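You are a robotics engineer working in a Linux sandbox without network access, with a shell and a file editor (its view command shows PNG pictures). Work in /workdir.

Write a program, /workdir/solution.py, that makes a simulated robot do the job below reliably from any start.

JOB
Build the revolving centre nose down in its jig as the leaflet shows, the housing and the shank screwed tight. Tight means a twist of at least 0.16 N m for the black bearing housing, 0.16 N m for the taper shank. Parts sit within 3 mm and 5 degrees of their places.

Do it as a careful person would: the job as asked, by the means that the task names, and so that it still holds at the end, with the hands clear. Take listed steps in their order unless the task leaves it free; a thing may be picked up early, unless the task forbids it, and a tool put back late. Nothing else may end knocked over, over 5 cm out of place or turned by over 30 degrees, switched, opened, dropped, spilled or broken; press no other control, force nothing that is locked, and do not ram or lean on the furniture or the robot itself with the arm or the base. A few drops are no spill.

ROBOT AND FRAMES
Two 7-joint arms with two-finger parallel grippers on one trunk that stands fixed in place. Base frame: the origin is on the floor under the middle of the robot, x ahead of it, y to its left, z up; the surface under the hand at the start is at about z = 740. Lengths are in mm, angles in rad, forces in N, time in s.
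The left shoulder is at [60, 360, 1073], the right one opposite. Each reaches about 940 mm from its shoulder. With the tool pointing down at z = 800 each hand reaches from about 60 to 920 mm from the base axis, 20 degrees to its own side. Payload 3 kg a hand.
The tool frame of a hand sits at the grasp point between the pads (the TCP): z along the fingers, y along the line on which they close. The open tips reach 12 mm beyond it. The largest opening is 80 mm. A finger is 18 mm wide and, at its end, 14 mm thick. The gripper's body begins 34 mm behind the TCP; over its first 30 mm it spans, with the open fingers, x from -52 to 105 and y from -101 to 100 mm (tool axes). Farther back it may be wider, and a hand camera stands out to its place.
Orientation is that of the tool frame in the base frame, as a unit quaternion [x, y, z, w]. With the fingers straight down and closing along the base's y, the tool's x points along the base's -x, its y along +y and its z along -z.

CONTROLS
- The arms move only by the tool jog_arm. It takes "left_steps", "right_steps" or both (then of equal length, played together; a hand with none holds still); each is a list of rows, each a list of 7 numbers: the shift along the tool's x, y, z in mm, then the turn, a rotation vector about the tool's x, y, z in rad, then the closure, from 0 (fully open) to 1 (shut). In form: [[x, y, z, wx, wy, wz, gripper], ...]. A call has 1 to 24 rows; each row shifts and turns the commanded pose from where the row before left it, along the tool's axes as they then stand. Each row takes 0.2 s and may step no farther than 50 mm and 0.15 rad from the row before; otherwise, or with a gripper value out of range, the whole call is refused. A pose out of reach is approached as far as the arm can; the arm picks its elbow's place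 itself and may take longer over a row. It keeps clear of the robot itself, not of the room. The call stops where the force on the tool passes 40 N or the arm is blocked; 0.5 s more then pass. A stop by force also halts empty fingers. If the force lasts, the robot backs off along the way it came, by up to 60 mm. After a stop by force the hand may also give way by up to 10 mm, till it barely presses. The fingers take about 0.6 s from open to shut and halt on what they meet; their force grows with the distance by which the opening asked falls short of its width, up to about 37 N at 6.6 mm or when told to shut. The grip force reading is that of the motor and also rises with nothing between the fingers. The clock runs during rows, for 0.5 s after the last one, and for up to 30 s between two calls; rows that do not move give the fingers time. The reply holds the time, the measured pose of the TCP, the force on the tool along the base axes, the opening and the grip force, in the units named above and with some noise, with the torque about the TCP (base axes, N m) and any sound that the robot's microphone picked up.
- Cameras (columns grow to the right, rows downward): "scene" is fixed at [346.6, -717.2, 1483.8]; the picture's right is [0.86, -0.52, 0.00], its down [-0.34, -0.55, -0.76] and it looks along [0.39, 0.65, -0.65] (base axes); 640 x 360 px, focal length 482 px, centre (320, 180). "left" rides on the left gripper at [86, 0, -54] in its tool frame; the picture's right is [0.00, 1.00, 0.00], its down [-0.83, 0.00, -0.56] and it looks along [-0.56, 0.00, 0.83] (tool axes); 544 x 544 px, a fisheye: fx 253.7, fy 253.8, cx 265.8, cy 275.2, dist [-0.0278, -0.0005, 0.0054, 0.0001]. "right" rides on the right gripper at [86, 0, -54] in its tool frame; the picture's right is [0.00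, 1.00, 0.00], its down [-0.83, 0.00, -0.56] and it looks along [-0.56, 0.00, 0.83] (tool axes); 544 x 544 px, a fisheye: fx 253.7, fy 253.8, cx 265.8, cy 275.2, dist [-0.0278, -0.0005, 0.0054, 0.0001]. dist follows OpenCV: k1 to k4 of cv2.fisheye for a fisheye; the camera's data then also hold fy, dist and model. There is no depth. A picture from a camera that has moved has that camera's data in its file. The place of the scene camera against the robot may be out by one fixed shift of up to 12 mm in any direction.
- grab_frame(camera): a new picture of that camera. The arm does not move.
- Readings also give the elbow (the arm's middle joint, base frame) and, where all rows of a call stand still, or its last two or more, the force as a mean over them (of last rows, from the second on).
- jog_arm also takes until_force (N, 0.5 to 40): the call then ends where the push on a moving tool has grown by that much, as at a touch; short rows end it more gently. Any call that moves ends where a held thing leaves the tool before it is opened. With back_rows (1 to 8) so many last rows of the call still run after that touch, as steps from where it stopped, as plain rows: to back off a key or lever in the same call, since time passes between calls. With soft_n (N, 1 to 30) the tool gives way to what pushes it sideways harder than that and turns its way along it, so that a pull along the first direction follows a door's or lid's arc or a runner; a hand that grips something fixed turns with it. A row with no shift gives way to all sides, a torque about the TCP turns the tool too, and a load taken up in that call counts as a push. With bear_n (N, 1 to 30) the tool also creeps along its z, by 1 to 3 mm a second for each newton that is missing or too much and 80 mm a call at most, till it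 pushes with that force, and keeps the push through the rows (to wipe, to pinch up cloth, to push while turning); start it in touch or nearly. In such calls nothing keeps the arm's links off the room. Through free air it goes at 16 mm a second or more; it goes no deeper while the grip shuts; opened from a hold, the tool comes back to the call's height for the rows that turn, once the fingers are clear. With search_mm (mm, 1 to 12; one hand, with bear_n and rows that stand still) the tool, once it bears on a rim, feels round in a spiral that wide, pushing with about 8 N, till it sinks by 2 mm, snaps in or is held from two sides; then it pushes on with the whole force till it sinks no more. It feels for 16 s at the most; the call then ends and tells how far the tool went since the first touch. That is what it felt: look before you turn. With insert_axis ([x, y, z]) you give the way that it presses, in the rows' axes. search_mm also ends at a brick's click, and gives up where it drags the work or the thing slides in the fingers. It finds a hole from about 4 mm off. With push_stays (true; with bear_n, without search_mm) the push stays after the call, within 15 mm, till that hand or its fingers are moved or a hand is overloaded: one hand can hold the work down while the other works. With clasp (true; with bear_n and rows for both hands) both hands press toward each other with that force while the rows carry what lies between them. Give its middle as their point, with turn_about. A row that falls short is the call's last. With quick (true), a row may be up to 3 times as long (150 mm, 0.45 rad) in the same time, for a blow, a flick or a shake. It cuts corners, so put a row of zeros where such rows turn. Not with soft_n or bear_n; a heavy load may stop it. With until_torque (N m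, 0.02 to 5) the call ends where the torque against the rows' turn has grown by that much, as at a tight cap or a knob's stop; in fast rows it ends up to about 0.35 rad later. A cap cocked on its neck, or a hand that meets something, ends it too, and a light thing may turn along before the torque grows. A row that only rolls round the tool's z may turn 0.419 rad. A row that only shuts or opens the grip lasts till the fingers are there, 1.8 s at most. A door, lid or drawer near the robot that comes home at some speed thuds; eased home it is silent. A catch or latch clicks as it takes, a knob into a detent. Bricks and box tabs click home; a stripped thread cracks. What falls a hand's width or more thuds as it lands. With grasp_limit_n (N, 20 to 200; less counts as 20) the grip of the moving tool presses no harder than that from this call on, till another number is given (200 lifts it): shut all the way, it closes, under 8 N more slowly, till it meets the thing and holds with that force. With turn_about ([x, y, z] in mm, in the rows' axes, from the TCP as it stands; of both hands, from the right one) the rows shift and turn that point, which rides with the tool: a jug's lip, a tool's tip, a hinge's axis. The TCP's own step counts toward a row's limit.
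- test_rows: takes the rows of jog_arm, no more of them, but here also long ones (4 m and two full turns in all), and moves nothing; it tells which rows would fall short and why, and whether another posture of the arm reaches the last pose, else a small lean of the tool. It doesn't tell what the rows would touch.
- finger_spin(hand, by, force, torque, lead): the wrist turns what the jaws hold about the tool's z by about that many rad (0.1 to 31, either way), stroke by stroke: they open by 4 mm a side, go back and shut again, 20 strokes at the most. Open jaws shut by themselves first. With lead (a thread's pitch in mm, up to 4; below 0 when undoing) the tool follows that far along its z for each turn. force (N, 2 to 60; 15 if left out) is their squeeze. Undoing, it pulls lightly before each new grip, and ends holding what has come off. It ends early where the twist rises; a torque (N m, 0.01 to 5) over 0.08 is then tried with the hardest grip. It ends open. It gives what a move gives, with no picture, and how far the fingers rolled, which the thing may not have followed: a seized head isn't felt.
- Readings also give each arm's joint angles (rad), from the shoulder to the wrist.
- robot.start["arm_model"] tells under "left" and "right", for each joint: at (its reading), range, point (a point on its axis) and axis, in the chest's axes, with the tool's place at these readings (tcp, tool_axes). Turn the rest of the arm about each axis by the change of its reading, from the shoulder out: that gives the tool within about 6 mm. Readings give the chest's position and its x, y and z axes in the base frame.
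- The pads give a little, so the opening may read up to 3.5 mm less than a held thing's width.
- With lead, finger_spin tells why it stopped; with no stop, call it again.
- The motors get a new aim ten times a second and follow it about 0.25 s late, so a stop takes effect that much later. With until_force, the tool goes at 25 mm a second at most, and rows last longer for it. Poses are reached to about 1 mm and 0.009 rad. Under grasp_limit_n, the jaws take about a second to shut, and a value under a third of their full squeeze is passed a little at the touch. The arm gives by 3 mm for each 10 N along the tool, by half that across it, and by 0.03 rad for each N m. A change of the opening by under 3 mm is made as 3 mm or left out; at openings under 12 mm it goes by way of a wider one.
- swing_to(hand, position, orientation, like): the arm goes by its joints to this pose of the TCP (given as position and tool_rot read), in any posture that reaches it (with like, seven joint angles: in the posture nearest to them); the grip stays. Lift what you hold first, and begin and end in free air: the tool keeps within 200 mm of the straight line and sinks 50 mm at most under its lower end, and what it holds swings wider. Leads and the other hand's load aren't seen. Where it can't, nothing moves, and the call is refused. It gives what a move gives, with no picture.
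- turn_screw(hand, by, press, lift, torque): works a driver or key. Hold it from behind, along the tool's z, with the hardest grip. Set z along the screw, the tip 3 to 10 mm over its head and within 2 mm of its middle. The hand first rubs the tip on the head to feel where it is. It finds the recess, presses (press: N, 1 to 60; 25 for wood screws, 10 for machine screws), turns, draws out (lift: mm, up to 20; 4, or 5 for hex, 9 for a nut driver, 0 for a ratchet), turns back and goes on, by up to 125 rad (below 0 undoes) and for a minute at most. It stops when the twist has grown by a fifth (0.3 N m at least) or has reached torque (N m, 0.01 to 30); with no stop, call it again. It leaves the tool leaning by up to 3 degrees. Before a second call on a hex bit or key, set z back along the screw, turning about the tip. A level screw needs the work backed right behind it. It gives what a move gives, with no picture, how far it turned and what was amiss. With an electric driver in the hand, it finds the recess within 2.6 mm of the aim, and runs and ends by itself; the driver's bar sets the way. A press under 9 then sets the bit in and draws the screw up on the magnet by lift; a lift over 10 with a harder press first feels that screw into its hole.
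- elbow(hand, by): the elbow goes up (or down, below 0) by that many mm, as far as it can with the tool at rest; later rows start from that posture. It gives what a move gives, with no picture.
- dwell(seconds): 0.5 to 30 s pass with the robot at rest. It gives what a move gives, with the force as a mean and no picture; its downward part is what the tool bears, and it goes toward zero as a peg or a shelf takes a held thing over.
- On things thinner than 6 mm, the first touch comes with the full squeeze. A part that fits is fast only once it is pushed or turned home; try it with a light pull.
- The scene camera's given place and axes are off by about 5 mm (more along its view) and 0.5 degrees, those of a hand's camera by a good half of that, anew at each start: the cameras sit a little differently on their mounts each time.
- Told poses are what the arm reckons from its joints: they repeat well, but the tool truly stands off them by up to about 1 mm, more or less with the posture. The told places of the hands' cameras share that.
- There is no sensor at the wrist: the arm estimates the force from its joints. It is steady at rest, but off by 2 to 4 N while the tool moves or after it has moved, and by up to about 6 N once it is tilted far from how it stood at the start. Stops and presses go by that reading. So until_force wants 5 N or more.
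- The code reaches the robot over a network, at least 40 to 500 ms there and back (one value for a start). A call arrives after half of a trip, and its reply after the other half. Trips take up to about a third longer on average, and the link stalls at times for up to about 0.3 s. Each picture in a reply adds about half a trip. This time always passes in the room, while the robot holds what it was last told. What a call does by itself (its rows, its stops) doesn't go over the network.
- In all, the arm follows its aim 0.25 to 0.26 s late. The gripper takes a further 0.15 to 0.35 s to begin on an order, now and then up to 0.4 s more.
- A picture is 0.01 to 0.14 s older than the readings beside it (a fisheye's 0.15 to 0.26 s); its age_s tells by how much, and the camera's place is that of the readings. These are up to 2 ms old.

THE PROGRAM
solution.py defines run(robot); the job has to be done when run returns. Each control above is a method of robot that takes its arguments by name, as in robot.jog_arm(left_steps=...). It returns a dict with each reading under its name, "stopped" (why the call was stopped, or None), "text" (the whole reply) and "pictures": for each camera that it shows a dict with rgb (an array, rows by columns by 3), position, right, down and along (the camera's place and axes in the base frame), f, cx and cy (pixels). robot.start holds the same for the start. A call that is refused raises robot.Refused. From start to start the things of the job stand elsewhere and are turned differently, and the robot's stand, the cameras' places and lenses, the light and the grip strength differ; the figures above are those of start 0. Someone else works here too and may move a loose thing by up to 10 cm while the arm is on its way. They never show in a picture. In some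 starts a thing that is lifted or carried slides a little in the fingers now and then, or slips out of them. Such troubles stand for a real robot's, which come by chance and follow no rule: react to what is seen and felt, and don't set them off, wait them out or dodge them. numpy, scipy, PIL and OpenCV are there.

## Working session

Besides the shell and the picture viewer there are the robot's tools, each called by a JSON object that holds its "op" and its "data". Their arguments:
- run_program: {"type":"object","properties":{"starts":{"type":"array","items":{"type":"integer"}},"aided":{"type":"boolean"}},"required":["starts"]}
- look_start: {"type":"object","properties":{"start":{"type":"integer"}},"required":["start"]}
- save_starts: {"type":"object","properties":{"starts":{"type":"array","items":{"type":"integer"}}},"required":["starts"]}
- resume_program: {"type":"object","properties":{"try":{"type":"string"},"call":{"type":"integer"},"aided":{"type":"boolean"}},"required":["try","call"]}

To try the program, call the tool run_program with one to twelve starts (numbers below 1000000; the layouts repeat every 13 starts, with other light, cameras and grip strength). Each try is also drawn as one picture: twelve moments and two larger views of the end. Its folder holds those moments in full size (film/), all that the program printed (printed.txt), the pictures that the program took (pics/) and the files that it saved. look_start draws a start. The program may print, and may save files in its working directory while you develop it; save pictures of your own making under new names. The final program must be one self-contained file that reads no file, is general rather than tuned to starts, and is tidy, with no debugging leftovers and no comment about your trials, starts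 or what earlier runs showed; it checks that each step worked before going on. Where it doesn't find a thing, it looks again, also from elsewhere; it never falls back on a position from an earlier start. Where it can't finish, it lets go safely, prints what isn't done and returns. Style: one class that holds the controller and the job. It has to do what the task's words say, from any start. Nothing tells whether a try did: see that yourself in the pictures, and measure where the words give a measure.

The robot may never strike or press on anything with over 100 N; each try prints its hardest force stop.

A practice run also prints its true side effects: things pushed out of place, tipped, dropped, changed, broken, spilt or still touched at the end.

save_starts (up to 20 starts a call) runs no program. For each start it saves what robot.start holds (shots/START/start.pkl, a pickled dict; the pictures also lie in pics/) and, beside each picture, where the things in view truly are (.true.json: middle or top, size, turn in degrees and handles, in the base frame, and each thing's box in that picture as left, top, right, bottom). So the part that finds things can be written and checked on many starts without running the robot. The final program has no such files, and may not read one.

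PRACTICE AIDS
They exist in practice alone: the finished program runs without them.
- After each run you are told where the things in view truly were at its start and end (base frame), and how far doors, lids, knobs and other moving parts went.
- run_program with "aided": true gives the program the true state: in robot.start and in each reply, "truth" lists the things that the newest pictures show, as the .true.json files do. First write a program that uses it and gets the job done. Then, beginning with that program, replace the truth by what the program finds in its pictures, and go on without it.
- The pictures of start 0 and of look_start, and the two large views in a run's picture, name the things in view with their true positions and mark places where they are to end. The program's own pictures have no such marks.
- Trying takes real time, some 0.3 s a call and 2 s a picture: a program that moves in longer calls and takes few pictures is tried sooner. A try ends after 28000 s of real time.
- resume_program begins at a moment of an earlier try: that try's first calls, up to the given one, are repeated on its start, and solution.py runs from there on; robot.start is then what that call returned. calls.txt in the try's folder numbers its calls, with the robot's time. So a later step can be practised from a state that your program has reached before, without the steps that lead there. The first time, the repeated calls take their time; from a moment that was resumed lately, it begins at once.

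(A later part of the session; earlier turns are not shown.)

```bash
cd /workdir && cat src/00_head.py src/10_geom.py src/20_cam.py
```

```text
"""Builds the revolving centre nose down in its jig, as the leaflet shows."""

from collections import Counter
from copy import copy
from itertools import chain, islice, product, takewhile
from types import SimpleNamespace

import cv2
import numpy as np
from numpy.linalg import inv, norm
from scipy.ndimage import median_filter
from scipy.spatial.transform import Rotation

BENCH = 740.0
X, Y, Z = np.eye(3)
DOWN = np.diag([-1.0, 1.0, -1.0])
HANDS = ("right", "left")
OPEN = 80.0
SQUARE = 999.0
SIGHT_STEPS = np.r_[0.6, 1.2, np.arange(2, 30, 2.0), np.arange(30, 110, 4.0)]
MAP_STEP = 2.0
MAP = np.stack(np.meshgrid(np.arange(540, 1080, MAP_STEP), np.arange(-820, 620, MAP_STEP), BENCH + 10,
                           indexing="ij"), -1)[:, :, 0]

# A shape is a list of solids round its z axis. "wall" and "bore" are (height, radius) profiles, "marks" are
# visible circles, "flats" cut the solid to these half widths (a wall of radius SQUARE makes it a box).
SHAPES = {
    "pads": [dict(wall=[(-4.8, SQUARE), (10.2, SQUARE)], flats=(8.6, 4.65), at=(-0.4, y)) for y in (-44.85, 44.85)],
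    "leaflet": [dict(wall=[(0, SQUARE), (292, SQUARE)], flats=(2, 215))],
    "jig": [dict(wall=[(0, SQUARE), (6.5, SQUARE)], flats=(40, 61.5)),
            dict(wall=[(6.5, 36.6), (35.7, 36.6)], bore=[(35.7, 13.4)]),
            *[dict(wall=[(35.7, SQUARE), (40.7, SQUARE)], flats=(3.7, 14.8), at=(x, 0)) for x in (-29.3, 29.3)],
            *[dict(wall=[(6.5, 4.9), (11, 4.9)], at=(0, y)) for y in (-52, 52)]],
    "block": [dict(wall=[(0, SQUARE), (52, SQUARE)], flats=(26, 26), at=(0, 39), bore=[(52, 13.5)]),
              dict(wall=[(0, SQUARE), (16, SQUARE)], flats=(26, 39), at=(0, -26)),
              dict(wall=[(15.9, 6.5), (16, 6.5)], at=(0, -39))],
    "rack": [dict(wall=[(0, SQUARE), (8, SQUARE)], flats=(22, 100)),
             *[dict(wall=[(8, 10), (20, 10), (20, 7.3), (22, 7.3)], at=(0, y)) for y in (-70, 0, 70)]],
    "nose ring": [dict(wall=[(0, 29), (14, 29), (14, 20), (22, 20)], flats=(25, 30), bore=[(0, 13.3), (22, 13.3)])],
    "spindle": [dict(wall=[(0, 0), (22.3, 12.9), (48, 12.9), (48, 15.7), (52, 15.7), (52, 7.2), (98, 7.2)])],
    "large bearing": [dict(wall=[(0, 17.5), (11, 17.5)], bore=[(0, 7.8), (11, 7.8)], marks=[(11, 10.3), (11, 14.9)])],
    "spacer": [dict(wall=[(0, 11.5), (10, 11.5)], bore=[(0, 7.8), (10, 7.8)])],
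    "washer": [dict(wall=[(0, 13.7), (3.5, 13.7)], bore=[(0, 7.7), (3.5, 7.7)])],
    "cage": [dict(wall=[(0, 14), (4.5, 14)], bore=[(0, 7.8), (4.5, 7.8)])],
    "small bearing": [dict(wall=[(0, 14), (9, 14)], bore=[(0, 7.8), (9, 7.8)], marks=[(9, 10), (9, 12)])],
    "housing": [dict(wall=[(0, 25), (31, 25), (35, 19), (71, 19)], bore=[(0, 21), (58, 14.5), (58, 5.5), (71, 5.5)])],
    "shank": [dict(wall=[(0, 4.9), (10, 4.9), (10, 11.6), (85, 9.3)])],
}
TONES = {"jig": "green", "block": "warm", "rack": "warm", "nose ring": "warm", "spindle": "steel",
         "large bearing": "red", "spacer": "warm", "washer": "black", "cage": "warm", "small bearing": "steel",
         "housing": "black", "shank": "steel", "work": "warm"}
# The ways in which a thing can rest: tilt of its axis (degrees) and height of its middle over the bench.
RESTS = {"jig": [(0, 20.35)], "block": [(0, 26)], "rack": [(0, 11)],
         "nose ring": [(0, 11)], "spindle": [(84, 16)], "large bearing": [(0, 5.5)],
         "spacer": [(0, 5)], "washer": [(0, 1.8)], "cage": [(0, 2.3)], "small bearing": [(0, 4.5)],
         "housing": [(96.8, 23.8), (0, 35.5), (180, 35.5)], "shank": [(91.4, 11.2)]}
RACK_RESTS = {"washer": [(0, 9.8), (0, 21.8)], "cage": [(0, 10.3), (0, 22.3), (29, 16.7)]}
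# How freely a fit may shift (mm) and turn (rad) a pose.
FREE, LEANING = np.diag([2, 2, 1, 0.1, 0.1, 0.1]), np.diag([2, 2, 0.1, 0.05, 0.05, 0.05])
UPRIGHT, ON_BENCH = LEANING[[0, 1, 2, 5]], LEANING[[0, 1, 5]]
LEAST_LIKENESS = {**dict.fromkeys(SHAPES, 0.3), "spindle": 0.16, "shank": 0.22, "cage": 0.25}
CONVINCING = 1.8
# Overview pictures: how far ahead and how high the hands go, and to which places across the bench.
SURVEYS = ((720, 240, ((-520, -300, -80), (320, 100))), (770, 200, ((-550, -400, -240, -90), (430, 260, 110))),
           (660, 220, ((-560, -380, -190), (380, 190, 0))))
BENCH_FRONT, BENCH_HALF_WIDTH = 548.0, 595.0
# Where the fingers may take a part: height on its axis, width there, how unwelcome that grip is and, if it
# doesn't fit all round, the turns (degrees) at which it does.
GRIPS = {"nose ring": [(11, 50, 0, 90), (19, 40, 0.6), (7, 58, 0.5, 0, 10, 20, 160, 170)],
         "spindle": [(68, 14.5, 0), (84, 14.5, 0.4), (34, 26, 0.2)],
         "large bearing": [(5.5, 35, 0), (10, 35, 0.5)], "spacer": [(5, 23, 0), (9, 23, 0.5)],
         "washer": [(1.8, 28, 0)], "cage": [(2.3, 28, 0)], "small bearing": [(4.5, 28, 0), (8, 28, 0.5)],
         "housing": [(48, 40, 0), (59, 40, 0.2), (25, 50, 0.3), (17, 50, 0.4), (9, 50, 0.9)],
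         "shank": [(48, 22, 0), (70, 21, 0.3), (24, 23, 0.4)]}
FIXTURES = ("jig", "block", "rack")
ORDER = ("nose ring", "spindle", "large bearing", "spacer", "washer", "cage", "washer", "small bearing",
         "housing", "shank")
SEATS = (36, 10, 62, 73, 83, 87, 92, 96, 50, 111)
SEAT_TOLERANCE = 2.0
PUSH_FITS = ("large bearing", "small bearing")
# Torques (N m) to tighten with and to test with; they are well over what is asked since the arm feels them roughly.
THREADS = {"housing": (0.6, 0.4), "shank": (0.45, 0.24)}
PITCH = 1.5
# How far above its seat a part may be let go, and the opening with which the fingertips meet its top.
SAFE_HEIGHTS = {"nose ring": 2.8, "spindle": 15, "housing": 7, "shank": 7}
PRESS_GAPS = {"nose ring": 26, "spindle": 0, "shank": 0}
SHANK_HOLE = (0, -39, 6)
FINGER_ROOM = 9.0
# The extra room that each piece of the hand gets, usually and where a part can't be taken with that much.
BERTHS = {False: np.array([0, 0, 0, 0, 2, 2, 4, 4, 6]), True: np.array([-1, -1, -1, -1, -1, -1, -1, -1, 0])}
WRIST_ROOM = 70.0
WIDEST_WRIST = 580.0
HOVER = 45.0
APPROACH = 16.0
FINGERTIP = 12.7
FINGER_CORNER = (8.0, 52.0, 12.0)
STIFFNESS = 1.7
EASY_STANDING, EASY_LYING = 3.2, 6.0
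STEPS_PER_PART = 14


class CentreBuilder:
    """Finds the parts with the hand cameras and assembles them."""

    def __init__(self, robot):
        self.robot = robot
        self.state = dict(robot.start)
        self.mount, self.told_mount = {}, {}
        self.things, self.urgent, self.astray = [], [], {}
        self.done = self.surveys = 0
        self.cramped = self.fruitless = self.beyond_help = False
        self.closure = dict.fromkeys(HANDS, 0.0)
        self.held = dict.fromkeys(HANDS)
        self.arms = {hand: self.measure_arm(hand) for hand in HANDS}
        self.shapes = dict(SHAPES)
        self.skins = {kind: self.skin(kind) for kind in SHAPES}

    def length(self, kind):
        return max(solid["wall"][-1][0] for solid in self.shapes[kind])

    def middle(self, kind, pose):
        return self.apply(pose, Z * self.length(kind) / 2)

    # ------------------------------------------------------------------ geometry

    @staticmethod
    def frame(position=(0, 0, 0), axes=np.eye(3)):
        pose = np.eye(4)
        pose[:3, :3], pose[:3, 3] = axes, position
        return pose

    @staticmethod
    def turn(vector):
        return cv2.Rodrigues(np.array(vector, float))[0]

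    @staticmethod
    def dot(a, b):
        return np.einsum("...i,...i->...", a, b)

    @staticmethod
    def unit(vectors):
        return vectors / (norm(vectors, axis=-1, keepdims=True) + 1e-12)

    @staticmethod
    def apply(pose, points):
        return np.asarray(points, float) @ pose[:3, :3].T + pose[:3, 3]

    @staticmethod
    def unapply(pose, points):
        return (np.asarray(points, float) - pose[:3, 3]) @ pose[:3, :3]

    def moved(self, pose, shift=(0, 0, 0), turn=(0, 0, 0), about=None):
        """The pose turned about a point (its origin by default) and shifted, in base axes."""
        about = pose[:3, 3] if about is None else about
        spin = self.turn(turn)
        return self.frame(about + spin @ (pose[:3, 3] - about) + shift, spin @ pose[:3, :3])

    @staticmethod
    def inside(shape, points, margin=0.2):
        """Which points (in the shape's own frame) lie within its material."""
        found = np.zeros(points.shape[:-1], bool)
        for solid in shape:
            heights, radii = np.transpose(solid["wall"])
            near = (points[..., 2] > heights[0] + margin) & (points[..., 2] < heights[-1] - margin)
            x, y, h = (points[near] - (*solid.get("at", (0, 0)), 0)).T
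            r = np.sqrt(x * x + y * y)
            hit = r < np.minimum(np.interp(h - margin, heights, radii), np.interp(h + margin, heights, radii)) - margin
            if "bore" in solid:
                hit &= r > np.interp(h, *np.transpose(solid["bore"])) + margin
            if "flats" in solid:
                hit &= (abs(x) < solid["flats"][0] - margin) & (abs(y) < solid["flats"][1] - margin)
            found[near] |= hit
        return found

    @staticmethod
    def creases(solid, eye, step):
        """Points and directions on the rims, corners and outlines of one solid."""
        at = np.array((*solid.get("at", (0, 0)), 0.0))
        eye, wall, points, ways = eye - at, solid["wall"], [], []

        def line(a, b):
            a, b = np.array(a, float), np.array(b, float)
            n = int(norm(b - a) / step + 0.5)
            points.append(a + np.outer((np.arange(n) + 0.5) / max(n, 1), b - a))
            ways.append(np.tile((b - a) / norm(b - a), (n, 1)))

        for h, r in [*wall, *solid.get("bore", ()), *solid.get("marks", ())]:
            if 1 < r < SQUARE:
                angle = np.linspace(0, 2 * np.pi, int(2 * np.pi * r / step), endpoint=False)
                points.append(np.stack([r * np.cos(angle), r * np.sin(angle), h + 0 * angle], 1))
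                ways.append(np.stack([-np.sin(angle), np.cos(angle), 0 * angle], 1))
        for (h0, r0), (h1, r1) in zip(wall, wall[1:]):
            cosine = (r0 + (r1 - r0) / max(h1 - h0, 1e-6) * (eye[2] - h0)) / (norm(eye[:2]) + 1e-6)
            if abs(cosine) < 1 and r0 < SQUARE:
                for angle in np.arctan2(eye[1], eye[0]) + np.arccos(cosine) * np.array([-1, 1]):
                    line((r0 * np.cos(angle), r0 * np.sin(angle), h0), (r1 * np.cos(angle), r1 * np.sin(angle), h1))
        flats = np.array(solid.get("flats", (SQUARE, SQUARE)))
        if "flats" in solid:
            corners = flats * [(1, 1), (-1, 1), (-1, -1), (1, -1)]
            for a, b in zip(corners, np.roll(corners, 1, 0)):
                line((*a, wall[0][0]), (*a, wall[-1][0]))
                for h in (wall[0][0], wall[-1][0]):
                    line((*a, h), (*b, h))
        points, ways = np.vstack(points), np.vstack(ways)
        keep = (abs(points[:, :2]) < flats + 0.01).all(1)
        keep &= norm(points[:, :2], axis=1) < max(r for _, r in wall) + 0.01
        return points[keep] + at, ways[keep]

    def hidden(self, shape, points, eye):
        """Which points the shape hides from the eye (all in the shape's own frame)."""
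        sight = eye - points
        sight /= norm(sight, axis=1)[:, None]
        return self.inside(shape, points[:, None] + SIGHT_STEPS[:, None] * sight[:, None]).any(1)

    def outline(self, kind, pose, eye, step):
        """Points and directions (base frame) on the edges that a thing shows to the eye."""
        eye = self.unapply(pose, eye)
        points, ways = map(np.vstack, zip(*(self.creases(solid, eye, step) for solid in self.shapes[kind])))
        seen = ~self.hidden(self.shapes[kind], points, eye)
        return self.apply(pose, points[seen]), ways[seen] @ pose[:3, :3].T

    def skin(self, kind, step=4.0):
        """Points spread over a shape's surface, in its own frame."""
        points = []
        for solid in self.shapes[kind]:
            wall, flats = np.array(solid["wall"], float), np.array(solid.get("flats", (SQUARE, SQUARE)), float)
            at = (*solid.get("at", (0, 0)), 0)
            if wall[0, 1] == SQUARE:
                pitch = max(step * 1.5, flats.max() / 12)
                spans = [(-flats[0], flats[0]), (-flats[1], flats[1]), wall[:, 0]]
                block = np.stack(np.meshgrid(*[np.linspace(a, b, int((b - a) / pitch) + 2) for a, b in spans]), -1)
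                shell = np.ones(block.shape[:3], bool)
                shell[1:-1, 1:-1, :-1] = False
                points.append(block[shell] + at)
                continue
            bore = solid.get("bore", [(0, 0)])
            profile = np.vstack([(wall[0, 0], bore[0][1]), wall, (wall[-1, 0], bore[-1][1])])
            for a, b in zip(profile, profile[1:]):
                for h, r in np.linspace(a, b, int(norm(b - a) / step) + 1, endpoint=False):
                    angle = np.linspace(0, 2 * np.pi, int(2 * np.pi * r / step) + 1, endpoint=False)
                    ring = np.clip(r * np.stack([np.cos(angle), np.sin(angle)], 1), -flats, flats)
                    points.append(np.column_stack([ring, h + 0 * angle]) + at)
        return np.vstack(points)

    # ------------------------------------------------------------------ pictures

    def make_view(self, hand, picture):
        """A hand camera's picture with its colour gradients and the tool pose that it was taken from."""
        axes = Rotation.from_matrix(np.transpose([picture[k] for k in ("right", "down", "along")])).as_matrix()
        told = self.frame(picture["position"], axes)
        if hand not in self.mount:
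            self.told_mount[hand] = self.mount[hand] = inv(self.tool(hand)) @ told
        rgb = cv2.GaussianBlur(np.asarray(picture["rgb"], np.float32), (0, 0), 0.7)
        red, green, blue = cv2.split(np.log(rgb + 25))
        tint = cv2.GaussianBlur(cv2.merge([red - green, (red + green) / 2 - blue]), (0, 0), 0.7)
        colour = np.dstack([(red + green + blue) / 3, 2 * tint])
        dx, dy = cv2.Sobel(colour, -1, 1, 0, scale=1 / 8), cv2.Sobel(colour, -1, 0, 1, scale=1 / 8)
        xx, yy, xy = (dx * dx).sum(2), (dy * dy).sum(2), (dx * dy).sum(2)
        grain = 3 * np.median((xx + yy)[150:350, 150:400]) + 0.012 ** 2
        view = SimpleNamespace(
            hand=hand, tool=told @ inv(self.told_mount[hand]), gap=self.gap(hand), lens=picture,
            dx=dx, dy=dy, grain=grain, edges=cv2.merge([xx - yy, 2 * xy]) / (xx + yy + grain)[..., None])
        bench = MAP[10:190:5, ::5]
        near = self.in_sight(view, bench) & (norm(bench - view.tool[:3, 3], axis=-1) < view.tool[2, 3] - BENCH + 160)
        view.colour = colour - np.median(self.sample(colour, self.project(view, bench))[near] if near.any()
                                         else colour[150:350, 150:400].reshape(-1, 3), 0)
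        return view

    def camera(self, view):
        return view.tool @ self.mount[view.hand]

    def project(self, view, points):
        x, y, z = np.moveaxis(self.unapply(self.camera(view), points), -1, 0)
        lens, r = view.lens, np.sqrt(x * x + y * y) + 1e-9
        angle = np.arctan2(r, z)
        scale = angle * np.polyval([*lens["dist"][::-1], 1], angle * angle) / r
        return np.stack([lens["f"] * scale * x + lens["cx"], lens["fy"] * scale * y + lens["cy"]], -1) - 0.5

    @staticmethod
    def sample(image, pixels, how=cv2.INTER_LINEAR):
        return cv2.remap(image, pixels.astype(np.float32), None, how)

    def in_sight(self, view, points):
        """Which points lie within the picture and are not hidden by the camera's own hand."""
        lens = view.lens
        seen = norm(self.project(view, points) - (lens["cx"], lens["cy"]), axis=-1) < lens["f"]
        eye = self.mount[view.hand][:3, 3]
        per_step = 1 / (self.unapply(view.tool, points) - eye + 1e-9)
        for low, high in self.hand_boxes(view.gap)[:5]:
            a, b = (low - eye) * per_step, (high - eye) * per_step
            enter, leave = np.minimum(a, b).max(-1), np.maximum(a, b).min(-1)
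            seen &= (enter > leave) | (enter > 0.99)
        return seen

    def edges_in(self, view, kind, pose, spacing=2.5, blockers=()):
        """A thing's visible edge points with their pixels and their normals in the picture."""
        eye = self.camera(view)[:3, 3]
        points, ways = self.outline(kind, pose, eye, spacing * norm(self.middle(kind, pose) - eye) / view.lens["f"])
        seen = self.in_sight(view, points) | (kind == "pads")
        for other, place in blockers:
            seen &= ~self.hidden(self.shapes[other], self.unapply(place, points), self.unapply(place, eye))
        points, ways = points[seen], ways[seen]
        pixels = self.project(view, points)
        along = self.project(view, points + 0.05 * ways) - pixels
        along /= norm(along, axis=1)[:, None] + 1e-12
        return points, pixels, along[:, ::-1] * (1, -1)

    def pixel_rates(self, view, points):
        """How the points' pixels move for each millimetre along the base axes."""
        return (self.project(view, points[:, None] + 0.5 * np.eye(3))
                - self.project(view, points[:, None] - 0.5 * np.eye(3)))

    @staticmethod
    def doubled(ways):
        """Directions with their angles doubled, so that opposite ones are alike."""
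        return np.stack([ways[:, 0] ** 2 - ways[:, 1] ** 2, 2 * ways[:, 0] * ways[:, 1]], 1)

    def agreement(self, views, kind, pose, shifts=np.zeros((1, 3)), spacing=2.5, blockers=()):
        """For each shift of the pose, how well the pictures' edges follow the thing's (0: chance, 1: fully)."""
        total, count = np.zeros(len(shifts)), 0
        for view in views:
            points, pixels, normal = self.edges_in(view, kind, pose, spacing, blockers)
            if len(points):
                found = self.sample(view.edges, pixels + np.tensordot(shifts, self.pixel_rates(view, points), (1, 1)))
                total += found.reshape(len(shifts), -1) @ self.doubled(normal).ravel()
                count += len(points)
        return total / (count + 5)

    def misfit(self, view, kind, pose, reach, blockers=()):
        """Match a thing's edges to the picture's within reach pixels: points, rates, offsets and weights."""
        points, pixels, normal = self.edges_in(view, kind, pose, blockers=blockers)
        if not len(points):
            return points, points, np.zeros(0), np.zeros(0)
        steps = np.arange(-2 * reach - 1, 2 * reach + 1.1, 0.5)
        line = pixels[:, None] + steps[:, None] * normal[:, None]
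        dx, dy = self.sample(view.dx, line, cv2.INTER_CUBIC), self.sample(view.dy, line, cv2.INTER_CUBIC)
        nx, ny = normal[:, :1, None], normal[:, 1:, None]
        across, along = ((dx * nx + dy * ny) ** 2).sum(2), ((dy * nx - dx * ny) ** 2).sum(2)
        before, here, after = across[:, :-2], across[:, 1:-1], across[:, 2:]
        merit = (here / (here + 8 * along[:, 1:-1] + 2 * view.grain) * (here > before) * (here >= after)
                 * np.exp(-0.5 * (steps[1:-1] / reach) ** 2))
        best = np.arange(len(points)), merit.argmax(1)
        bend = np.minimum(before[best] - 2 * here[best] + after[best], -1e-12)
        offsets = steps[1:-1][best[1]] + np.clip(0.25 * (before[best] - after[best]) / bend, -0.5, 0.5)
        return points, np.einsum("nij,nj->ni", self.pixel_rates(view, points), normal), offsets, merit[best]

    def refine(self, views, kind, pose, freedom, blockers=(), reaches=(3, 2, 1.4, 1, 1)):
        """Move a pose till its edges lie on the pictures'. Rows of freedom are shifts and turns about its middle."""
        for reach in reaches:
            points, rates, offsets, weights = map(np.concatenate, zip(
                *(self.misfit(view, kind, pose, reach, blockers) for view in views)))
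            middle = self.middle(kind, pose)
            slopes = np.hstack([rates, np.cross(points - middle, rates)]) @ freedom.T * weights[:, None]
            step = np.linalg.solve(slopes.T @ slopes + np.eye(len(freedom)), slopes.T @ (offsets * weights)) @ freedom
            pose = self.moved(pose, step[:3], step[3:], middle)
        return pose

    @staticmethod
    def grid(axes, reach, step):
        """Shifts on a grid along the given axes."""
        ticks = np.arange(-np.ceil(reach / step), np.ceil(reach / step) + 1) * step
        return np.stack(np.meshgrid(*[ticks] * len(axes)), -1).reshape(-1, len(axes)) @ np.array(axes)

    def calibrate(self, views):
        """Correct a camera's mount by where it sees its own open finger pads."""
        views = [SimpleNamespace(**{**vars(view), "tool": np.eye(4)}) for view in views]
        shifts = self.grid([X, Y, Z], 9, 0.75)
        pads = self.frame(shifts[self.agreement(views[:2], "pads", np.eye(4), shifts, spacing=4).argmax()])
        pads = self.refine(views, "pads", pads, np.diag([3, 3, 3, 3e-4, 3e-4, 3e-4]))
        self.mount[views[0].hand] = inv(pads) @ self.mount[views[0].hand]
```

```bash
cd /workdir && cat src/30_find.py
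```

```text
    # ------------------------------------------------------------------ finding things

    @staticmethod
    def tone(colour, name):
        """How much colours (relative to the bench's) look like a material, from 0 to 1."""
        light, red, yellow = np.moveaxis(colour, -1, 0)
        grey = np.clip(-(red + yellow) / 0.25 - 0.3, 0, 1)
        reddish = np.clip((red - yellow / 2) / 0.15 - 0.3, 0, 1)
        if name == "red":
            return reddish
        if name == "warm":
            return np.clip((red + yellow) / 0.25 - 0.3, 0, 1) * (1 - reddish)
        if name == "green":
            return grey * np.clip((yellow / 2 - red) / 0.1 - 0.3, 0, 1)
        if name == "black":
            return grey * np.clip(-light / 0.4, 0, 1)
        return grey

    def bench_map(self, views):
        """The bench's colours from above, blended from the nearest views."""
        total, weights = 0, 1e-7
        for view in views:
            weight = self.in_sight(view, MAP) * (300 / norm(MAP - self.camera(view)[:3, 3], axis=-1)) ** 12
            total = total + weight[..., None] * self.sample(view.colour, self.project(view, MAP))
            weights = weights + weight
        return (total / weights[..., None]).astype(np.float32)

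    def find_leaflet(self, colours):
        """The leaflet's pose from the front edge of the wide pale patch at the back, if there is one."""
        pale = ((self.tone(colours, "steel") > 0.4) & (colours[..., 0] > -0.1) & (MAP[..., 0] > 850)).astype(np.uint8)
        _, labels, boxes, _ = cv2.connectedComponentsWithStats(pale)
        wide = [i for i, box in enumerate(boxes) if i and box[2] * MAP_STEP > 300]
        if not wide:
            return None
        patch = labels == max(wide, key=lambda i: boxes[i][2])
        columns = np.flatnonzero(patch.any(0))
        front = MAP[patch.argmax(0)[columns], columns]
        lines = []
        for yaw in np.radians(np.arange(-45, 45, 0.5)):
            depth = front @ (np.cos(yaw), np.sin(yaw), 0)
            level = abs(depth[:, None] - depth) < 4
            lines.append((level.sum(1).max(), yaw, level[level.sum(1).argmax()]))
        _, yaw, on_edge = max(lines, key=lambda line: line[0])
        foot = front[on_edge][[0, -1]].mean(0) + (8, 0, -10)
        return self.frame(foot, self.turn(Z * yaw) @ self.turn(Y * np.radians(24)))

    def rest_pose(self, kind, spot, rest, yaw):
        axes = self.turn(Z * yaw) @ self.turn(Y * np.radians(rest[0]))
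        return self.frame((*spot[:2], BENCH + rest[1]) - axes[:, 2] * self.length(kind) / 2, axes)

    def over_rack(self, point, margin):
        rack = self.thing("rack")
        return bool(rack) and (abs(self.unapply(rack.pose, point)[:2]) - SHAPES["rack"][0]["flats"]).max() < margin

    def rest_poses(self, kind, spot):
        """A thing's poses with its middle over a spot, for all the turns that look different."""
        poses = []
        for rest in RESTS[kind] + (RACK_RESTS.get(kind, []) if self.over_rack(spot, 15) else []):
            if rest[0] % 180 or kind == "block":
                yaws = np.arange(0, 360, 7.5 if self.length(kind) > 30 else 20)
            else:
                yaws = np.arange(-90, 90, 5) if "flats" in SHAPES[kind][0] else [0]
            poses += [self.rest_pose(kind, spot, rest, yaw) for yaw in np.radians(yaws)]
        return poses

    def likeness(self, views, kind, pose, blockers=()):
        """How well the pictures' edges and colours bear out a thing at a pose."""
        points, tones = self.apply(pose, self.skins[kind] * (0.9, 0.9, 1)), [np.zeros(1)]
        for view in views:
            seen = self.in_sight(view, points)
            if seen.any():
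                tones.append(self.tone(self.sample(view.colour, self.project(view, points[None, seen]))[0], TONES[kind]))
        edges = self.agreement(views, kind, pose, blockers=blockers)[0]
        sunk = sum(self.inside(self.shapes[other], self.unapply(place, points), 2.5).mean() for other, place in blockers)
        return edges * min(1, 0.3 + 1.4 * np.concatenate(tones).mean()) * max(0, 1 - 4 * sunk)

    def search(self, views, kind, poses, shifts, freedom=ON_BENCH, blockers=(), tries=2):
        """The best of these poses under these shifts (one set for all or one for each), refined, and its likeness."""
        shifts = np.broadcast_to(shifts, (len(poses), *np.shape(shifts)[-2:]))
        scores = np.array([self.agreement(views, kind, *pair, 3.5, blockers) for pair in zip(poses, shifts)])
        found = []
        for i in np.argsort(-scores.max(1))[:tries]:
            pose = self.moved(poses[i], shifts[i, scores[i].argmax()])
            pose = self.refine(views, kind, pose, freedom, blockers, reaches=(1.5, 1.2, 1, 1))
            found.append((pose, self.likeness(views, kind, pose, blockers)))
        return max(found, key=lambda pair: pair[1])

    def read_map(self, values, points):
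        return self.sample(values, (points - MAP[0, 0])[..., 1::-1] / MAP_STEP, cv2.INTER_NEAREST)

    def relief(self, skip=None):
        """The heights of the known things over the map."""
        heights, levels = np.zeros(MAP.shape[:2], np.float32), np.arange(1.0, 130)
        for thing in self.things:
            if thing is not skip:
                cells = self.footprint(thing, 0)
                columns = MAP[cells][:, None] * (1, 1, 0) + np.outer(BENCH + levels, Z)
                solid = self.inside(self.shapes[thing.kind], self.unapply(thing.pose, columns))
                heights[cells] = np.maximum(heights[cells], (solid * (levels + 0.7)).max(1))
        return BENCH + cv2.erode(heights, np.ones((3, 3)))

    def search_tumbled(self, views, kind, spot, relief, step, blockers=()):
        """Look near a spot for a part that may have come to rest in any attitude, on or against anything."""
        pitch = 15 if self.length(kind) < 30 else 8
        tilts = {"nose ring": range(0, 181, pitch)}.get(kind, range(0, 91, pitch))
        if self.length(kind) > 30:
            tilts = (0, 180, *(RESTS[kind][0][0] + pitch * np.arange(-4, 5)))
        poses = [self.rest_pose(kind, spot, (tilt, 15), yaw) for tilt in tilts
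                 for yaw in np.linspace(0, 2 * np.pi, int(360 / pitch * np.sin(np.radians(tilt))) + 1, endpoint=False)]
        level, shifts = self.grid([X, Y], 10 * step, step), []
        for i, pose in enumerate(poses):
            points = self.apply(pose, self.skins[kind][::len(self.skins[kind]) // 100 + 1]) + level[:, None]
            lifts = (np.maximum(self.read_map(relief, points), BENCH) - points[..., 2]).max(1)
            poses[i] = self.moved(pose, np.median(lifts) * Z)
            shifts.append(level + np.outer(lifts - np.median(lifts), Z))
        pose, _ = self.search(views, kind, poses, shifts, FREE, blockers, tries=5)
        spins = np.radians(range(0, 180, 6) if "flats" in SHAPES[kind][0] else [0])
        return self.search(views, kind, [pose @ self.frame(axes=self.turn(Z * spin)) for spin in spins],
                           self.grid([X, Y, Z], 1, 0.5), FREE, blockers)

    def best_views(self, views, point, count):
        seeing = [view for view in views if self.in_sight(view, point)]
        return sorted(seeing, key=lambda view: norm(self.camera(view)[:3, 3] - point))[:count]

    def spots(self, kind, colours, free):
        """Places on the map whose colour suggests this kind of thing."""
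        size = np.ptp(self.skins[kind], axis=0).max()
        contrast = norm(cv2.GaussianBlur(colours, (0, 0), 1) - cv2.GaussianBlur(colours, (0, 0), 6), axis=-1)
        heat = np.clip(cv2.GaussianBlur(contrast, (0, 0), 3) / 0.05 - 0.7, 0, 1) * free
        heat = cv2.GaussianBlur(heat * (0.2 + 0.8 * self.tone(colours, TONES[kind])), (0, 0), size / 4 / MAP_STEP)
        floor = 0.12 if kind not in FIXTURES else 0.6 * heat.max()
        for _ in range(24 if size < 40 else 10):
            peak = np.unravel_index(heat.argmax(), heat.shape)
            if heat[peak] <= floor:
                return
            yield MAP[peak]
            heat[norm(MAP - MAP[peak], axis=-1) < max(20, size / 2)] = 0

    def footprint(self, thing, margin):
        """The cells of the map that lie under a thing."""
        cells = (self.apply(thing.pose, self.skins[thing.kind]) - MAP[0, 0])[:, 1::-1] / MAP_STEP
        mask, hull = np.zeros(MAP.shape[:2], np.uint8), cv2.convexHull(np.round(cells).astype(np.int32))
        cv2.fillConvexPoly(mask, hull, 1)
        return cv2.polylines(mask, [hull], True, 1, int(2 * margin / MAP_STEP) + 1) > 0

    def clash(self, one, other):
        """Whether two findings claim the same room."""
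        if "rack" in (one.kind, other.kind) and {one.kind, other.kind} & set(RACK_RESTS):
            return False
        a, b = self.footprint(one, 0), self.footprint(other, 0)
        return (a & b).sum() > 0.3 * min(a.sum(), b.sum())

    def best_set(self, kinds, findings):
        """At most one finding for each of these kinds, none in another's room, with the highest sum of scores."""
        if not kinds:
            return []
        sets = [self.best_set(kinds[1:], findings)]
        for choice in [finding for finding in findings if finding.kind == kinds[0]][:3]:
            others = [finding for finding in findings if finding.kind in kinds[1:] and not self.clash(finding, choice)]
            sets.append([choice, *self.best_set(kinds[1:], others)])
        return max(sets, key=lambda chosen: sum(finding.score for finding in chosen))

    @staticmethod
    def finding(kind, pose, score=1.0, tumbled=False):
        return SimpleNamespace(kind=kind, pose=pose, score=score, tumbled=tumbled, measured=False, relays=0)

    def find(self, views, colours, free, kinds):
        """Look for these things on the free part of the map."""
        findings, distinct = [], []
        for kind in set(kinds):
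            spots = [(spot, 18) for spot in self.spots(kind, colours, free)]
            if kind in RACK_RESTS and self.thing("rack"):
                spots += [(self.apply(self.thing("rack").pose, (0, y, 10)), 14) for y in range(-92, 93, 23)]
            for spot, reach in spots:
                seeing = self.best_views(views, spot, 3 if self.length(kind) < 20 else 2)
                if seeing:
                    shifts = self.grid([X, Y], *((40, 3) if kind in FIXTURES else (reach, 1.5)))
                    pose, score = self.search(seeing, kind, self.rest_poses(kind, spot), shifts)
                    findings.append(self.finding(kind, pose, score, tumbled=kind in self.astray))
        for finding in sorted(findings, key=lambda found: -found.score):
            rivals = self.things + [other for other in distinct if other.kind == finding.kind]
            if finding.score > LEAST_LIKENESS[finding.kind] and not any(self.clash(finding, other) for other in rivals):
                distinct.append(finding)
        for finding in self.best_set(kinds, distinct):
            if finding.score > CONVINCING * LEAST_LIKENESS[finding.kind] or not finding.tumbled:
                self.things.append(finding)
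                free &= ~self.footprint(finding, 6)

    def thing(self, kind):
        return next((thing for thing in self.things if thing.kind == kind), None)

    def forget(self, thing):
        self.things = [other for other in self.things if other is not thing]

    def lose(self, thing, near):
        """Note that a part has to be looked for anew, and near which pose it was last."""
        self.forget(thing)
        self.astray[thing.kind] = near[:3, 3]

    def missing(self):
        """The fixtures and the parts still to be fitted whose places aren't known."""
        return Counter(FIXTURES + ORDER[self.done:]) - Counter(thing.kind for thing in self.things)

    def take_stock(self, views):
        """Find missing things that lie in their usual ways. Returns the bench's colours and its free cells."""
        colours = self.bench_map(views)
        pose = None if self.thing("leaflet") else self.find_leaflet(colours)
        if pose is not None:
            self.things.append(self.finding("leaflet", pose))
        colours -= cv2.resize(median_filter(colours[2::5, 2::5], (21, 21, 1)), colours.shape[1::-1])
        free = MAP[..., 0] > BENCH_FRONT
        for thing in self.things:
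            free &= ~self.footprint(thing, 10)
            if thing.kind == "leaflet":
                depth, side, _ = np.moveaxis(self.unapply(thing.pose, MAP), -1, 0)
                free &= (depth < -15) | (abs(side) > 215 + depth / 2)
        for group in (("jig",), ("block", "rack"), ("housing", "nose ring", "large bearing"), ("spindle", "shank"),
                      ("washer", "small bearing", "spacer", "cage")):
            self.find(views, colours, free, [kind for kind in self.missing().elements() if kind in group])
            if self.thing("jig"):
                free &= abs(MAP[..., 1] - self.thing("jig").pose[1, 3]) < BENCH_HALF_WIDTH
        return colours, free

    def unexplained(self, view, skip=None):
        """The view without the edges that the known things account for."""
        known = np.zeros_like(view.edges)
        for thing in (thing for thing in self.things if thing is not skip):
            points, pixels, normal = self.edges_in(view, thing.kind, thing.pose, 1.5)
            radii = 2 + 1.2 * view.lens["f"] / norm(points - self.camera(view)[:3, 3], axis=1)
            for pixel, radius, way in zip(pixels.round().astype(int).tolist(), radii, self.doubled(normal).tolist()):
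                cv2.circle(known, pixel, int(radius), way, -1)
        rest = view.edges - np.maximum(self.dot(view.edges, known), 0)[..., None] * known
        return SimpleNamespace(**{**vars(view), "edges": rest})

    def leads(self, views, colours, free, kind):
        """Where a part may have tumbled to, the likeliest place first."""
        spots = list(self.spots(kind, colours, free))
        if kind in self.astray:
            spots += list(self.astray[kind] + self.grid([X, Y], 38, 38))
            for fixture, xs, ys in (("jig", (-45, 0, 45), range(-76, 77, 38)), ("rack", (-18, 18), range(-95, 96, 38))):
                spots += [self.apply(self.thing(fixture).pose, (x, y, 0)) for x, y in product(xs, ys)]
        views, relief, leads = [self.unexplained(view) for view in views], self.relief(), []
        for spot in spots:
            seeing = self.best_views(views, np.array([*spot[:2], BENCH + 10]), 3)
            if seeing:
                for pose, score in (self.search(seeing, kind, self.rest_poses(kind, spot), self.grid([X, Y], 20, 1.5)),
                                    self.search_tumbled(seeing, kind, spot, relief, 2.0)):
                    leads.append(self.finding(kind, pose, score, tumbled=True))
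        while leads:
            best = max(leads, key=lambda lead: lead.score)
            leads = [lead for lead in leads if norm(self.middle(kind, lead.pose) - self.middle(kind, best.pose)) > 12]
            yield best
```

```bash
cd /workdir && cat src/40_move.py
```

```text
    # ------------------------------------------------------------------ the arms

    def call(self, control, **arguments):
        reply = getattr(self.robot, control)(**arguments)
        self.state.update(reply)
        return reply

    def tool(self, hand):
        return self.frame(self.state[hand + "_position"], Rotation.from_quat(self.state[hand + "_tool_rot"]).as_matrix())

    def gap(self, hand):
        return self.state[hand + "_finger_gap"]

    def measure_arm(self, hand):
        """The few measures of an arm that decide what it reaches."""
        model, angles = self.state["arm_model"][hand], list(self.state[hand + "_joint angles"])
        points, ahead = np.array(model["point"]), np.array(model["tool_axes"][2])
        upper, fore, wrist = points[3] - points[0], points[4] - points[3], model["tcp"] - points[4]
        rolls = np.sort(np.array(model["range"][6]) * np.sign(ahead @ model["axis"][6]))
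        return SimpleNamespace(shoulder=self.state["chest position"] + points[0] @ np.array(self.state["chest axes"]),
                               upper=norm(upper), fore=norm(fore),
                               crook=np.arccos(abs(self.unit(fore) @ model["axis"][4])),
                               elbow_up=angles, straight=angles[3] - np.arccos(self.unit(upper) @ self.unit(fore)),
                               hand_length=wrist @ ahead, wrist_offset=norm(np.cross(wrist, ahead)),
                               mid_roll=rolls.mean(), roll_room=np.ptp(rolls) / 2)

    def posture(self, hand, tools):
        """About how the arm stands at these tool poses with its elbow up.

        It gives the wrist's place, the reach to spare (slack), how far the forearm is twisted, the hand bent away
        from it and the last joint rolled from the middle of its range.
        """
        arm, ahead = self.arms[hand], tools[..., :3, 2]
        flange = tools[..., :3, 3] - arm.hand_length * ahead - arm.shoulder
        forearm, aside = self.unit(flange), 0
        for _ in range(3):
            aside = self.unit(aside + 0.9 * self.unit(self.dot(forearm, ahead)[..., None] * ahead - forearm))
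            wrist = flange + arm.wrist_offset * aside
            reach = norm(wrist, axis=-1, keepdims=True)
            dip = arm.crook + np.arccos(np.clip((reach ** 2 + arm.fore ** 2 - arm.upper ** 2) / (2 * reach * arm.fore), -1, 1))
            level = self.unit(np.cross(wrist, Z))
            forearm = (np.cos(dip) * wrist + np.sin(dip) * np.cross(wrist, level)) / reach
        roll = np.arctan2(-self.dot(aside, tools[..., :3, 1]), self.dot(aside, tools[..., :3, 0]))
        return SimpleNamespace(
            wrist=arm.shoulder + wrist, slack=arm.upper + arm.fore - reach[..., 0],
            twist=abs(np.arctan2(self.dot(ahead, level), self.dot(ahead, np.cross(forearm, level)))),
            bend=np.arccos(np.clip(self.dot(ahead, forearm), -1, 1)),
            roll=(roll - arm.mid_roll + np.pi) % (2 * np.pi) - np.pi)

    def strain(self, hand, tools):
        """How awkward these tool poses are for the arm; infinite out of reach and where the elbow would swing out."""
        arm, upright = self.posture(hand, tools), -tools[..., 2, 2]
        cost = (2 * np.arccos(np.clip(upright, -1, 1)) ** 2 + 0.3 * (upright < 0.999) + 0.3 * (arm.roll / 2.5) ** 4
                + 6 / (np.maximum(arm.slack, 0) + 3) + 0.4 * (arm.twist / 1.6) ** 4)
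        fine = ((arm.slack > 3) & (arm.twist < 1.8) & (arm.bend > 0.25) & (upright > 0.45)
                & (abs(arm.roll) < self.arms[hand].roll_room - 0.15) & (abs(arm.wrist[..., 1]) < WIDEST_WRIST))
        return np.where(fine, cost, np.inf)

    @staticmethod
    def hand_boxes(gap):
        """The hand as boxes in the tool frame: fingertips, fingers, body, its side box, camera, stalk and flange."""
        g = gap / 2
        return np.array([[(-9.5, g, -7), (9.5, g + 14.5, 11.5)], [(-9.5, -g - 14.5, -7), (9.5, -g, 11.5)],
                         [(-11, g + 5, -34), (11, g + 27, -7)], [(-11, -g - 27, -34), (11, -g - 5, -7)],
                         [(-21, -101, -100), (21, 101, -34)], [(-52, -22, -100), (32, 22, -40)],
                         [(76, -12, -78), (106, 12, -47)], [(30, -6, -105), (90, 6, -64)],
                         [(-50, -50, -270), (50, 50, -100)]])

    def collides(self, hand, tools, gap, margin, skip=None, load=None, floor=BENCH):
        """Whether the hand, or its load (points in the tool frame), meets the bench or a thing at any of the poses."""
        boxes = self.hand_boxes(gap)
        boxes += np.array([-1, 1])[:, None] * (margin + BERTHS[self.cramped])[:, None, None]
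        if load is not None:
            if any(self.apply(tool, load)[:, 2].min() < BENCH + margin for tool in tools):
                return True
            boxes = np.vstack([boxes, [[load.min(0) - margin, load.max(0) + margin]]])
        carried = [held.thing for held in self.held.values() if held]
        obstacles = [self.apply(thing.pose, self.skins[thing.kind]) for thing in self.things
                     if not any(thing is other for other in (skip, *carried))]
        obstacles = [points[points[:, 2] > floor] for points in obstacles if points[:, 2].max() > floor]
        for tool, wrist in zip(tools, self.posture(hand, np.reshape(tools, (-1, 4, 4))).wrist):
            if min(wrist[2] - WRIST_ROOM, (boxes[4:9] * tool[2, :3]).min(1).sum(1).min() + tool[2, 3]) < BENCH:
                return True
            for points in obstacles:
                if points[:, 2].max() > wrist[2] - WRIST_ROOM and norm(points - wrist, axis=1).min() < WRIST_ROOM:
                    return True
                points = self.unapply(tool, points)
                near = (boxes[:, 0] < points.max(0)).all(1) & (boxes[:, 1] > points.min(0)).all(1)
                if any(((points > low) & (points < high)).all(1).any() for low, high in boxes[near]):
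                    return True
        return False

    def between(self, hand, start, end, stride=35.0, turn=0.14):
        """Poses along a straight way, with the wrist rolling the way round that its range allows."""
        rolls = self.posture(hand, np.array([start, end])).roll
        lean = np.cross(start[:3, 2], end[:3, 2])
        lean *= np.arctan2(norm(lean), start[:3, 2] @ end[:3, 2]) / (norm(lean) + 1e-12)
        rest = (self.turn(lean) @ start[:3, :3]).T @ end[:3, 0]
        spin = np.arctan2(rest[1], rest[0])
        spin += 2 * np.pi * np.round((rolls[1] - rolls[0] - spin) / (2 * np.pi))
        shift = end[:3, 3] - start[:3, 3]
        count = int(max(norm(shift) / stride, np.hypot(1.3 * norm(lean), spin) / turn)) + 1
        return [self.frame(start[:3, 3] + part * shift, self.turn(part * lean) @ start[:3, :3] @ self.turn(part * spin * Z))
                for part in np.arange(1, count + 1) / count]

    def rows(self, hand, start, poses):
        steps = [inv(a) @ b for a, b in zip([start, *poses], poses)]
        return [[*step[:3, 3].tolist(), *Rotation.from_matrix(step[:3, :3]).as_rotvec().tolist(), self.closure[hand]]
                for step in steps]

    def can_reach(self, hand, stops):
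        """Whether the arm's joints let the tool go through these poses."""
        poses = [self.tool(hand)]
        for stop in stops:
            poses += self.between(hand, poses[-1], stop, 300, 1.0)
        return "fall short" not in self.robot.test_rows(**{hand + "_steps": self.rows(hand, poses[0], poses[1:])})["text"]

    def commanded(self, hand):
        """About where the arm is told to be: where it is, and as much farther as a push on the tool holds it back."""
        force = np.array(self.state[hand + "_force"])
        return self.moved(self.tool(hand), -force / STIFFNESS * (norm(force) > 8))

    def follow(self, hand, poses, rest=0, **options):
        """Jog through the poses, then stand still for some rows. Returns why it was stopped, or None."""
        start = self.commanded(hand)
        poses = poses + (poses[-1:] or [start]) * rest
        rows = self.rows(hand, start, poses)
        for first in range(0, len(rows), 24):
            if first and self.miss(hand, poses[first - 1]) > 8:
                break
            stopped = self.call("jog_arm", **{hand + "_steps": rows[first:first + 24]}, **options)["stopped"]
            if stopped:
                return stopped
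        return None

    def miss(self, hand, goal):
        """How far the tool is from a pose, in millimetres; a turn counts as at a lever of 60 mm."""
        error = inv(self.tool(hand)) @ goal
        return max(norm(error[:3, 3]), 60 * Rotation.from_matrix(error[:3, :3]).magnitude())

    def go(self, hand, goal, stride=20.0, turn=0.14, rest=0, **options):
        return self.follow(hand, self.between(hand, self.commanded(hand), goal, stride, turn), rest, **options)

    def shift(self, hand, by, stride=15.0, **options):
        return self.go(hand, self.moved(self.tool(hand), by), stride, **options)

    def set_gap(self, hand, gap, wait=True):
        """Open or shut the fingers, at once or with the next move."""
        self.closure[hand] = float(np.clip(1 - gap / OPEN, 0, 1))
        if wait:
            self.follow(hand, [], rest=2)

    def route(self, hand, start, goal):
        """The lowest way between two poses that keeps the hand and its load clear of everything known, or None."""
        held = self.held[hand]
        load = self.apply(held.grip, self.skins[held.thing.kind]) if held else None
        gap, stride = max(self.gap(hand), OPEN * (1 - self.closure[hand])), 22 if held else 35
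        straight = np.array([start, *self.between(hand, start, goal, stride)])
        straight[1:-1, 2, 3] = (min if held else max)(start[2, 3], goal[2, 3])
        apart = abs(np.subtract.outer(range(len(straight)), range(len(straight))))
        for (margin, twist), retreat in product(((11, 2.0), (4, 2.0), (1, 3.2)), (0, 20, 50, 110, 190)):
            stops = straight.copy()
            stops[:, :2, 3] += retreat * self.unit(self.arms[hand].shoulder[:2] - stops[:, :2, 3])
            for stop in stops if retreat else stops[1:-1]:
                while self.collides(hand, [stop], gap, margin, load=load):
                    stop[2, 3] += 12
            stops[:, 2, 3] = (stops[:, 2, 3] - 25 * np.maximum(apart - 1, 0)).max(1)
            way = [*self.between(hand, start, stops[0], stride), *stops[1:], *self.between(hand, stops[-1], goal, stride)]
            way = [pose for pose in way if min(abs(pose - end).max() for end in (start, goal)) > 0.001]
            arm = self.posture(hand, np.array([start, *way, goal]))
            if (arm.slack.min() > min(0, arm.slack[0] - 2) and arm.twist.max() < max(twist, arm.twist[0] + 0.2)
                    and not self.collides(hand, way, gap, 1, load=load)):
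                return [*way, goal]
        return None

    def mind_elbow(self, hand):
        """Bring the arm back to its usual posture if its elbow has swung out or a joint has gone round the other way."""
        arm, angles = self.arms[hand], self.state[hand + "_joint angles"]
        wound_up = abs(angles[0]) > 1.9 and self.tool(hand)[2, 3] > BENCH + 190 and not self.held[hand]
        if angles[3] < arm.straight - 0.05 or wound_up:
            self.call("swing_to", hand=hand, position=self.state[hand + "_position"],
                      orientation=self.state[hand + "_tool_rot"], like=arm.elbow_up)
        elif abs(self.state[hand + "_elbow"][1]) > WIDEST_WRIST:
            self.call("elbow", hand=hand, by=100)

    def travel(self, hand, goal):
        """Bring the hand to a pose in free air, with the other one out of the way. It halts where it loses its load."""
        other = HANDS[hand == HANDS[0]]
        if self.miss(other, self.home(other)) > 30 and norm(goal - self.home(hand)) > 1:
            self.travel(other, self.home(other))
        for _ in range(4):
            way = self.route(hand, self.tool(hand), goal)
            if way is None:
                raise RuntimeError(f"no clear way for the {hand} hand")
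            stopped = self.follow(hand, way, rest=2)
            if self.held[hand] and not self.holds(hand):
                return
            self.mind_elbow(hand)
            if stopped:
                raise RuntimeError(f"the {hand} hand was stopped on its way: {stopped}")
            if self.miss(hand, goal) <= 4:
                return
        raise RuntimeError(f"the {hand} hand fell short of its goal")

    def home(self, hand):
        shoulder = self.arms[hand].shoulder
        return self.frame((shoulder[0] + 580, 1.35 * shoulder[1], BENCH + 250), DOWN)

    def look(self, hand):
        return self.make_view(hand, self.robot.grab_frame(camera=hand)["pictures"][hand])
```

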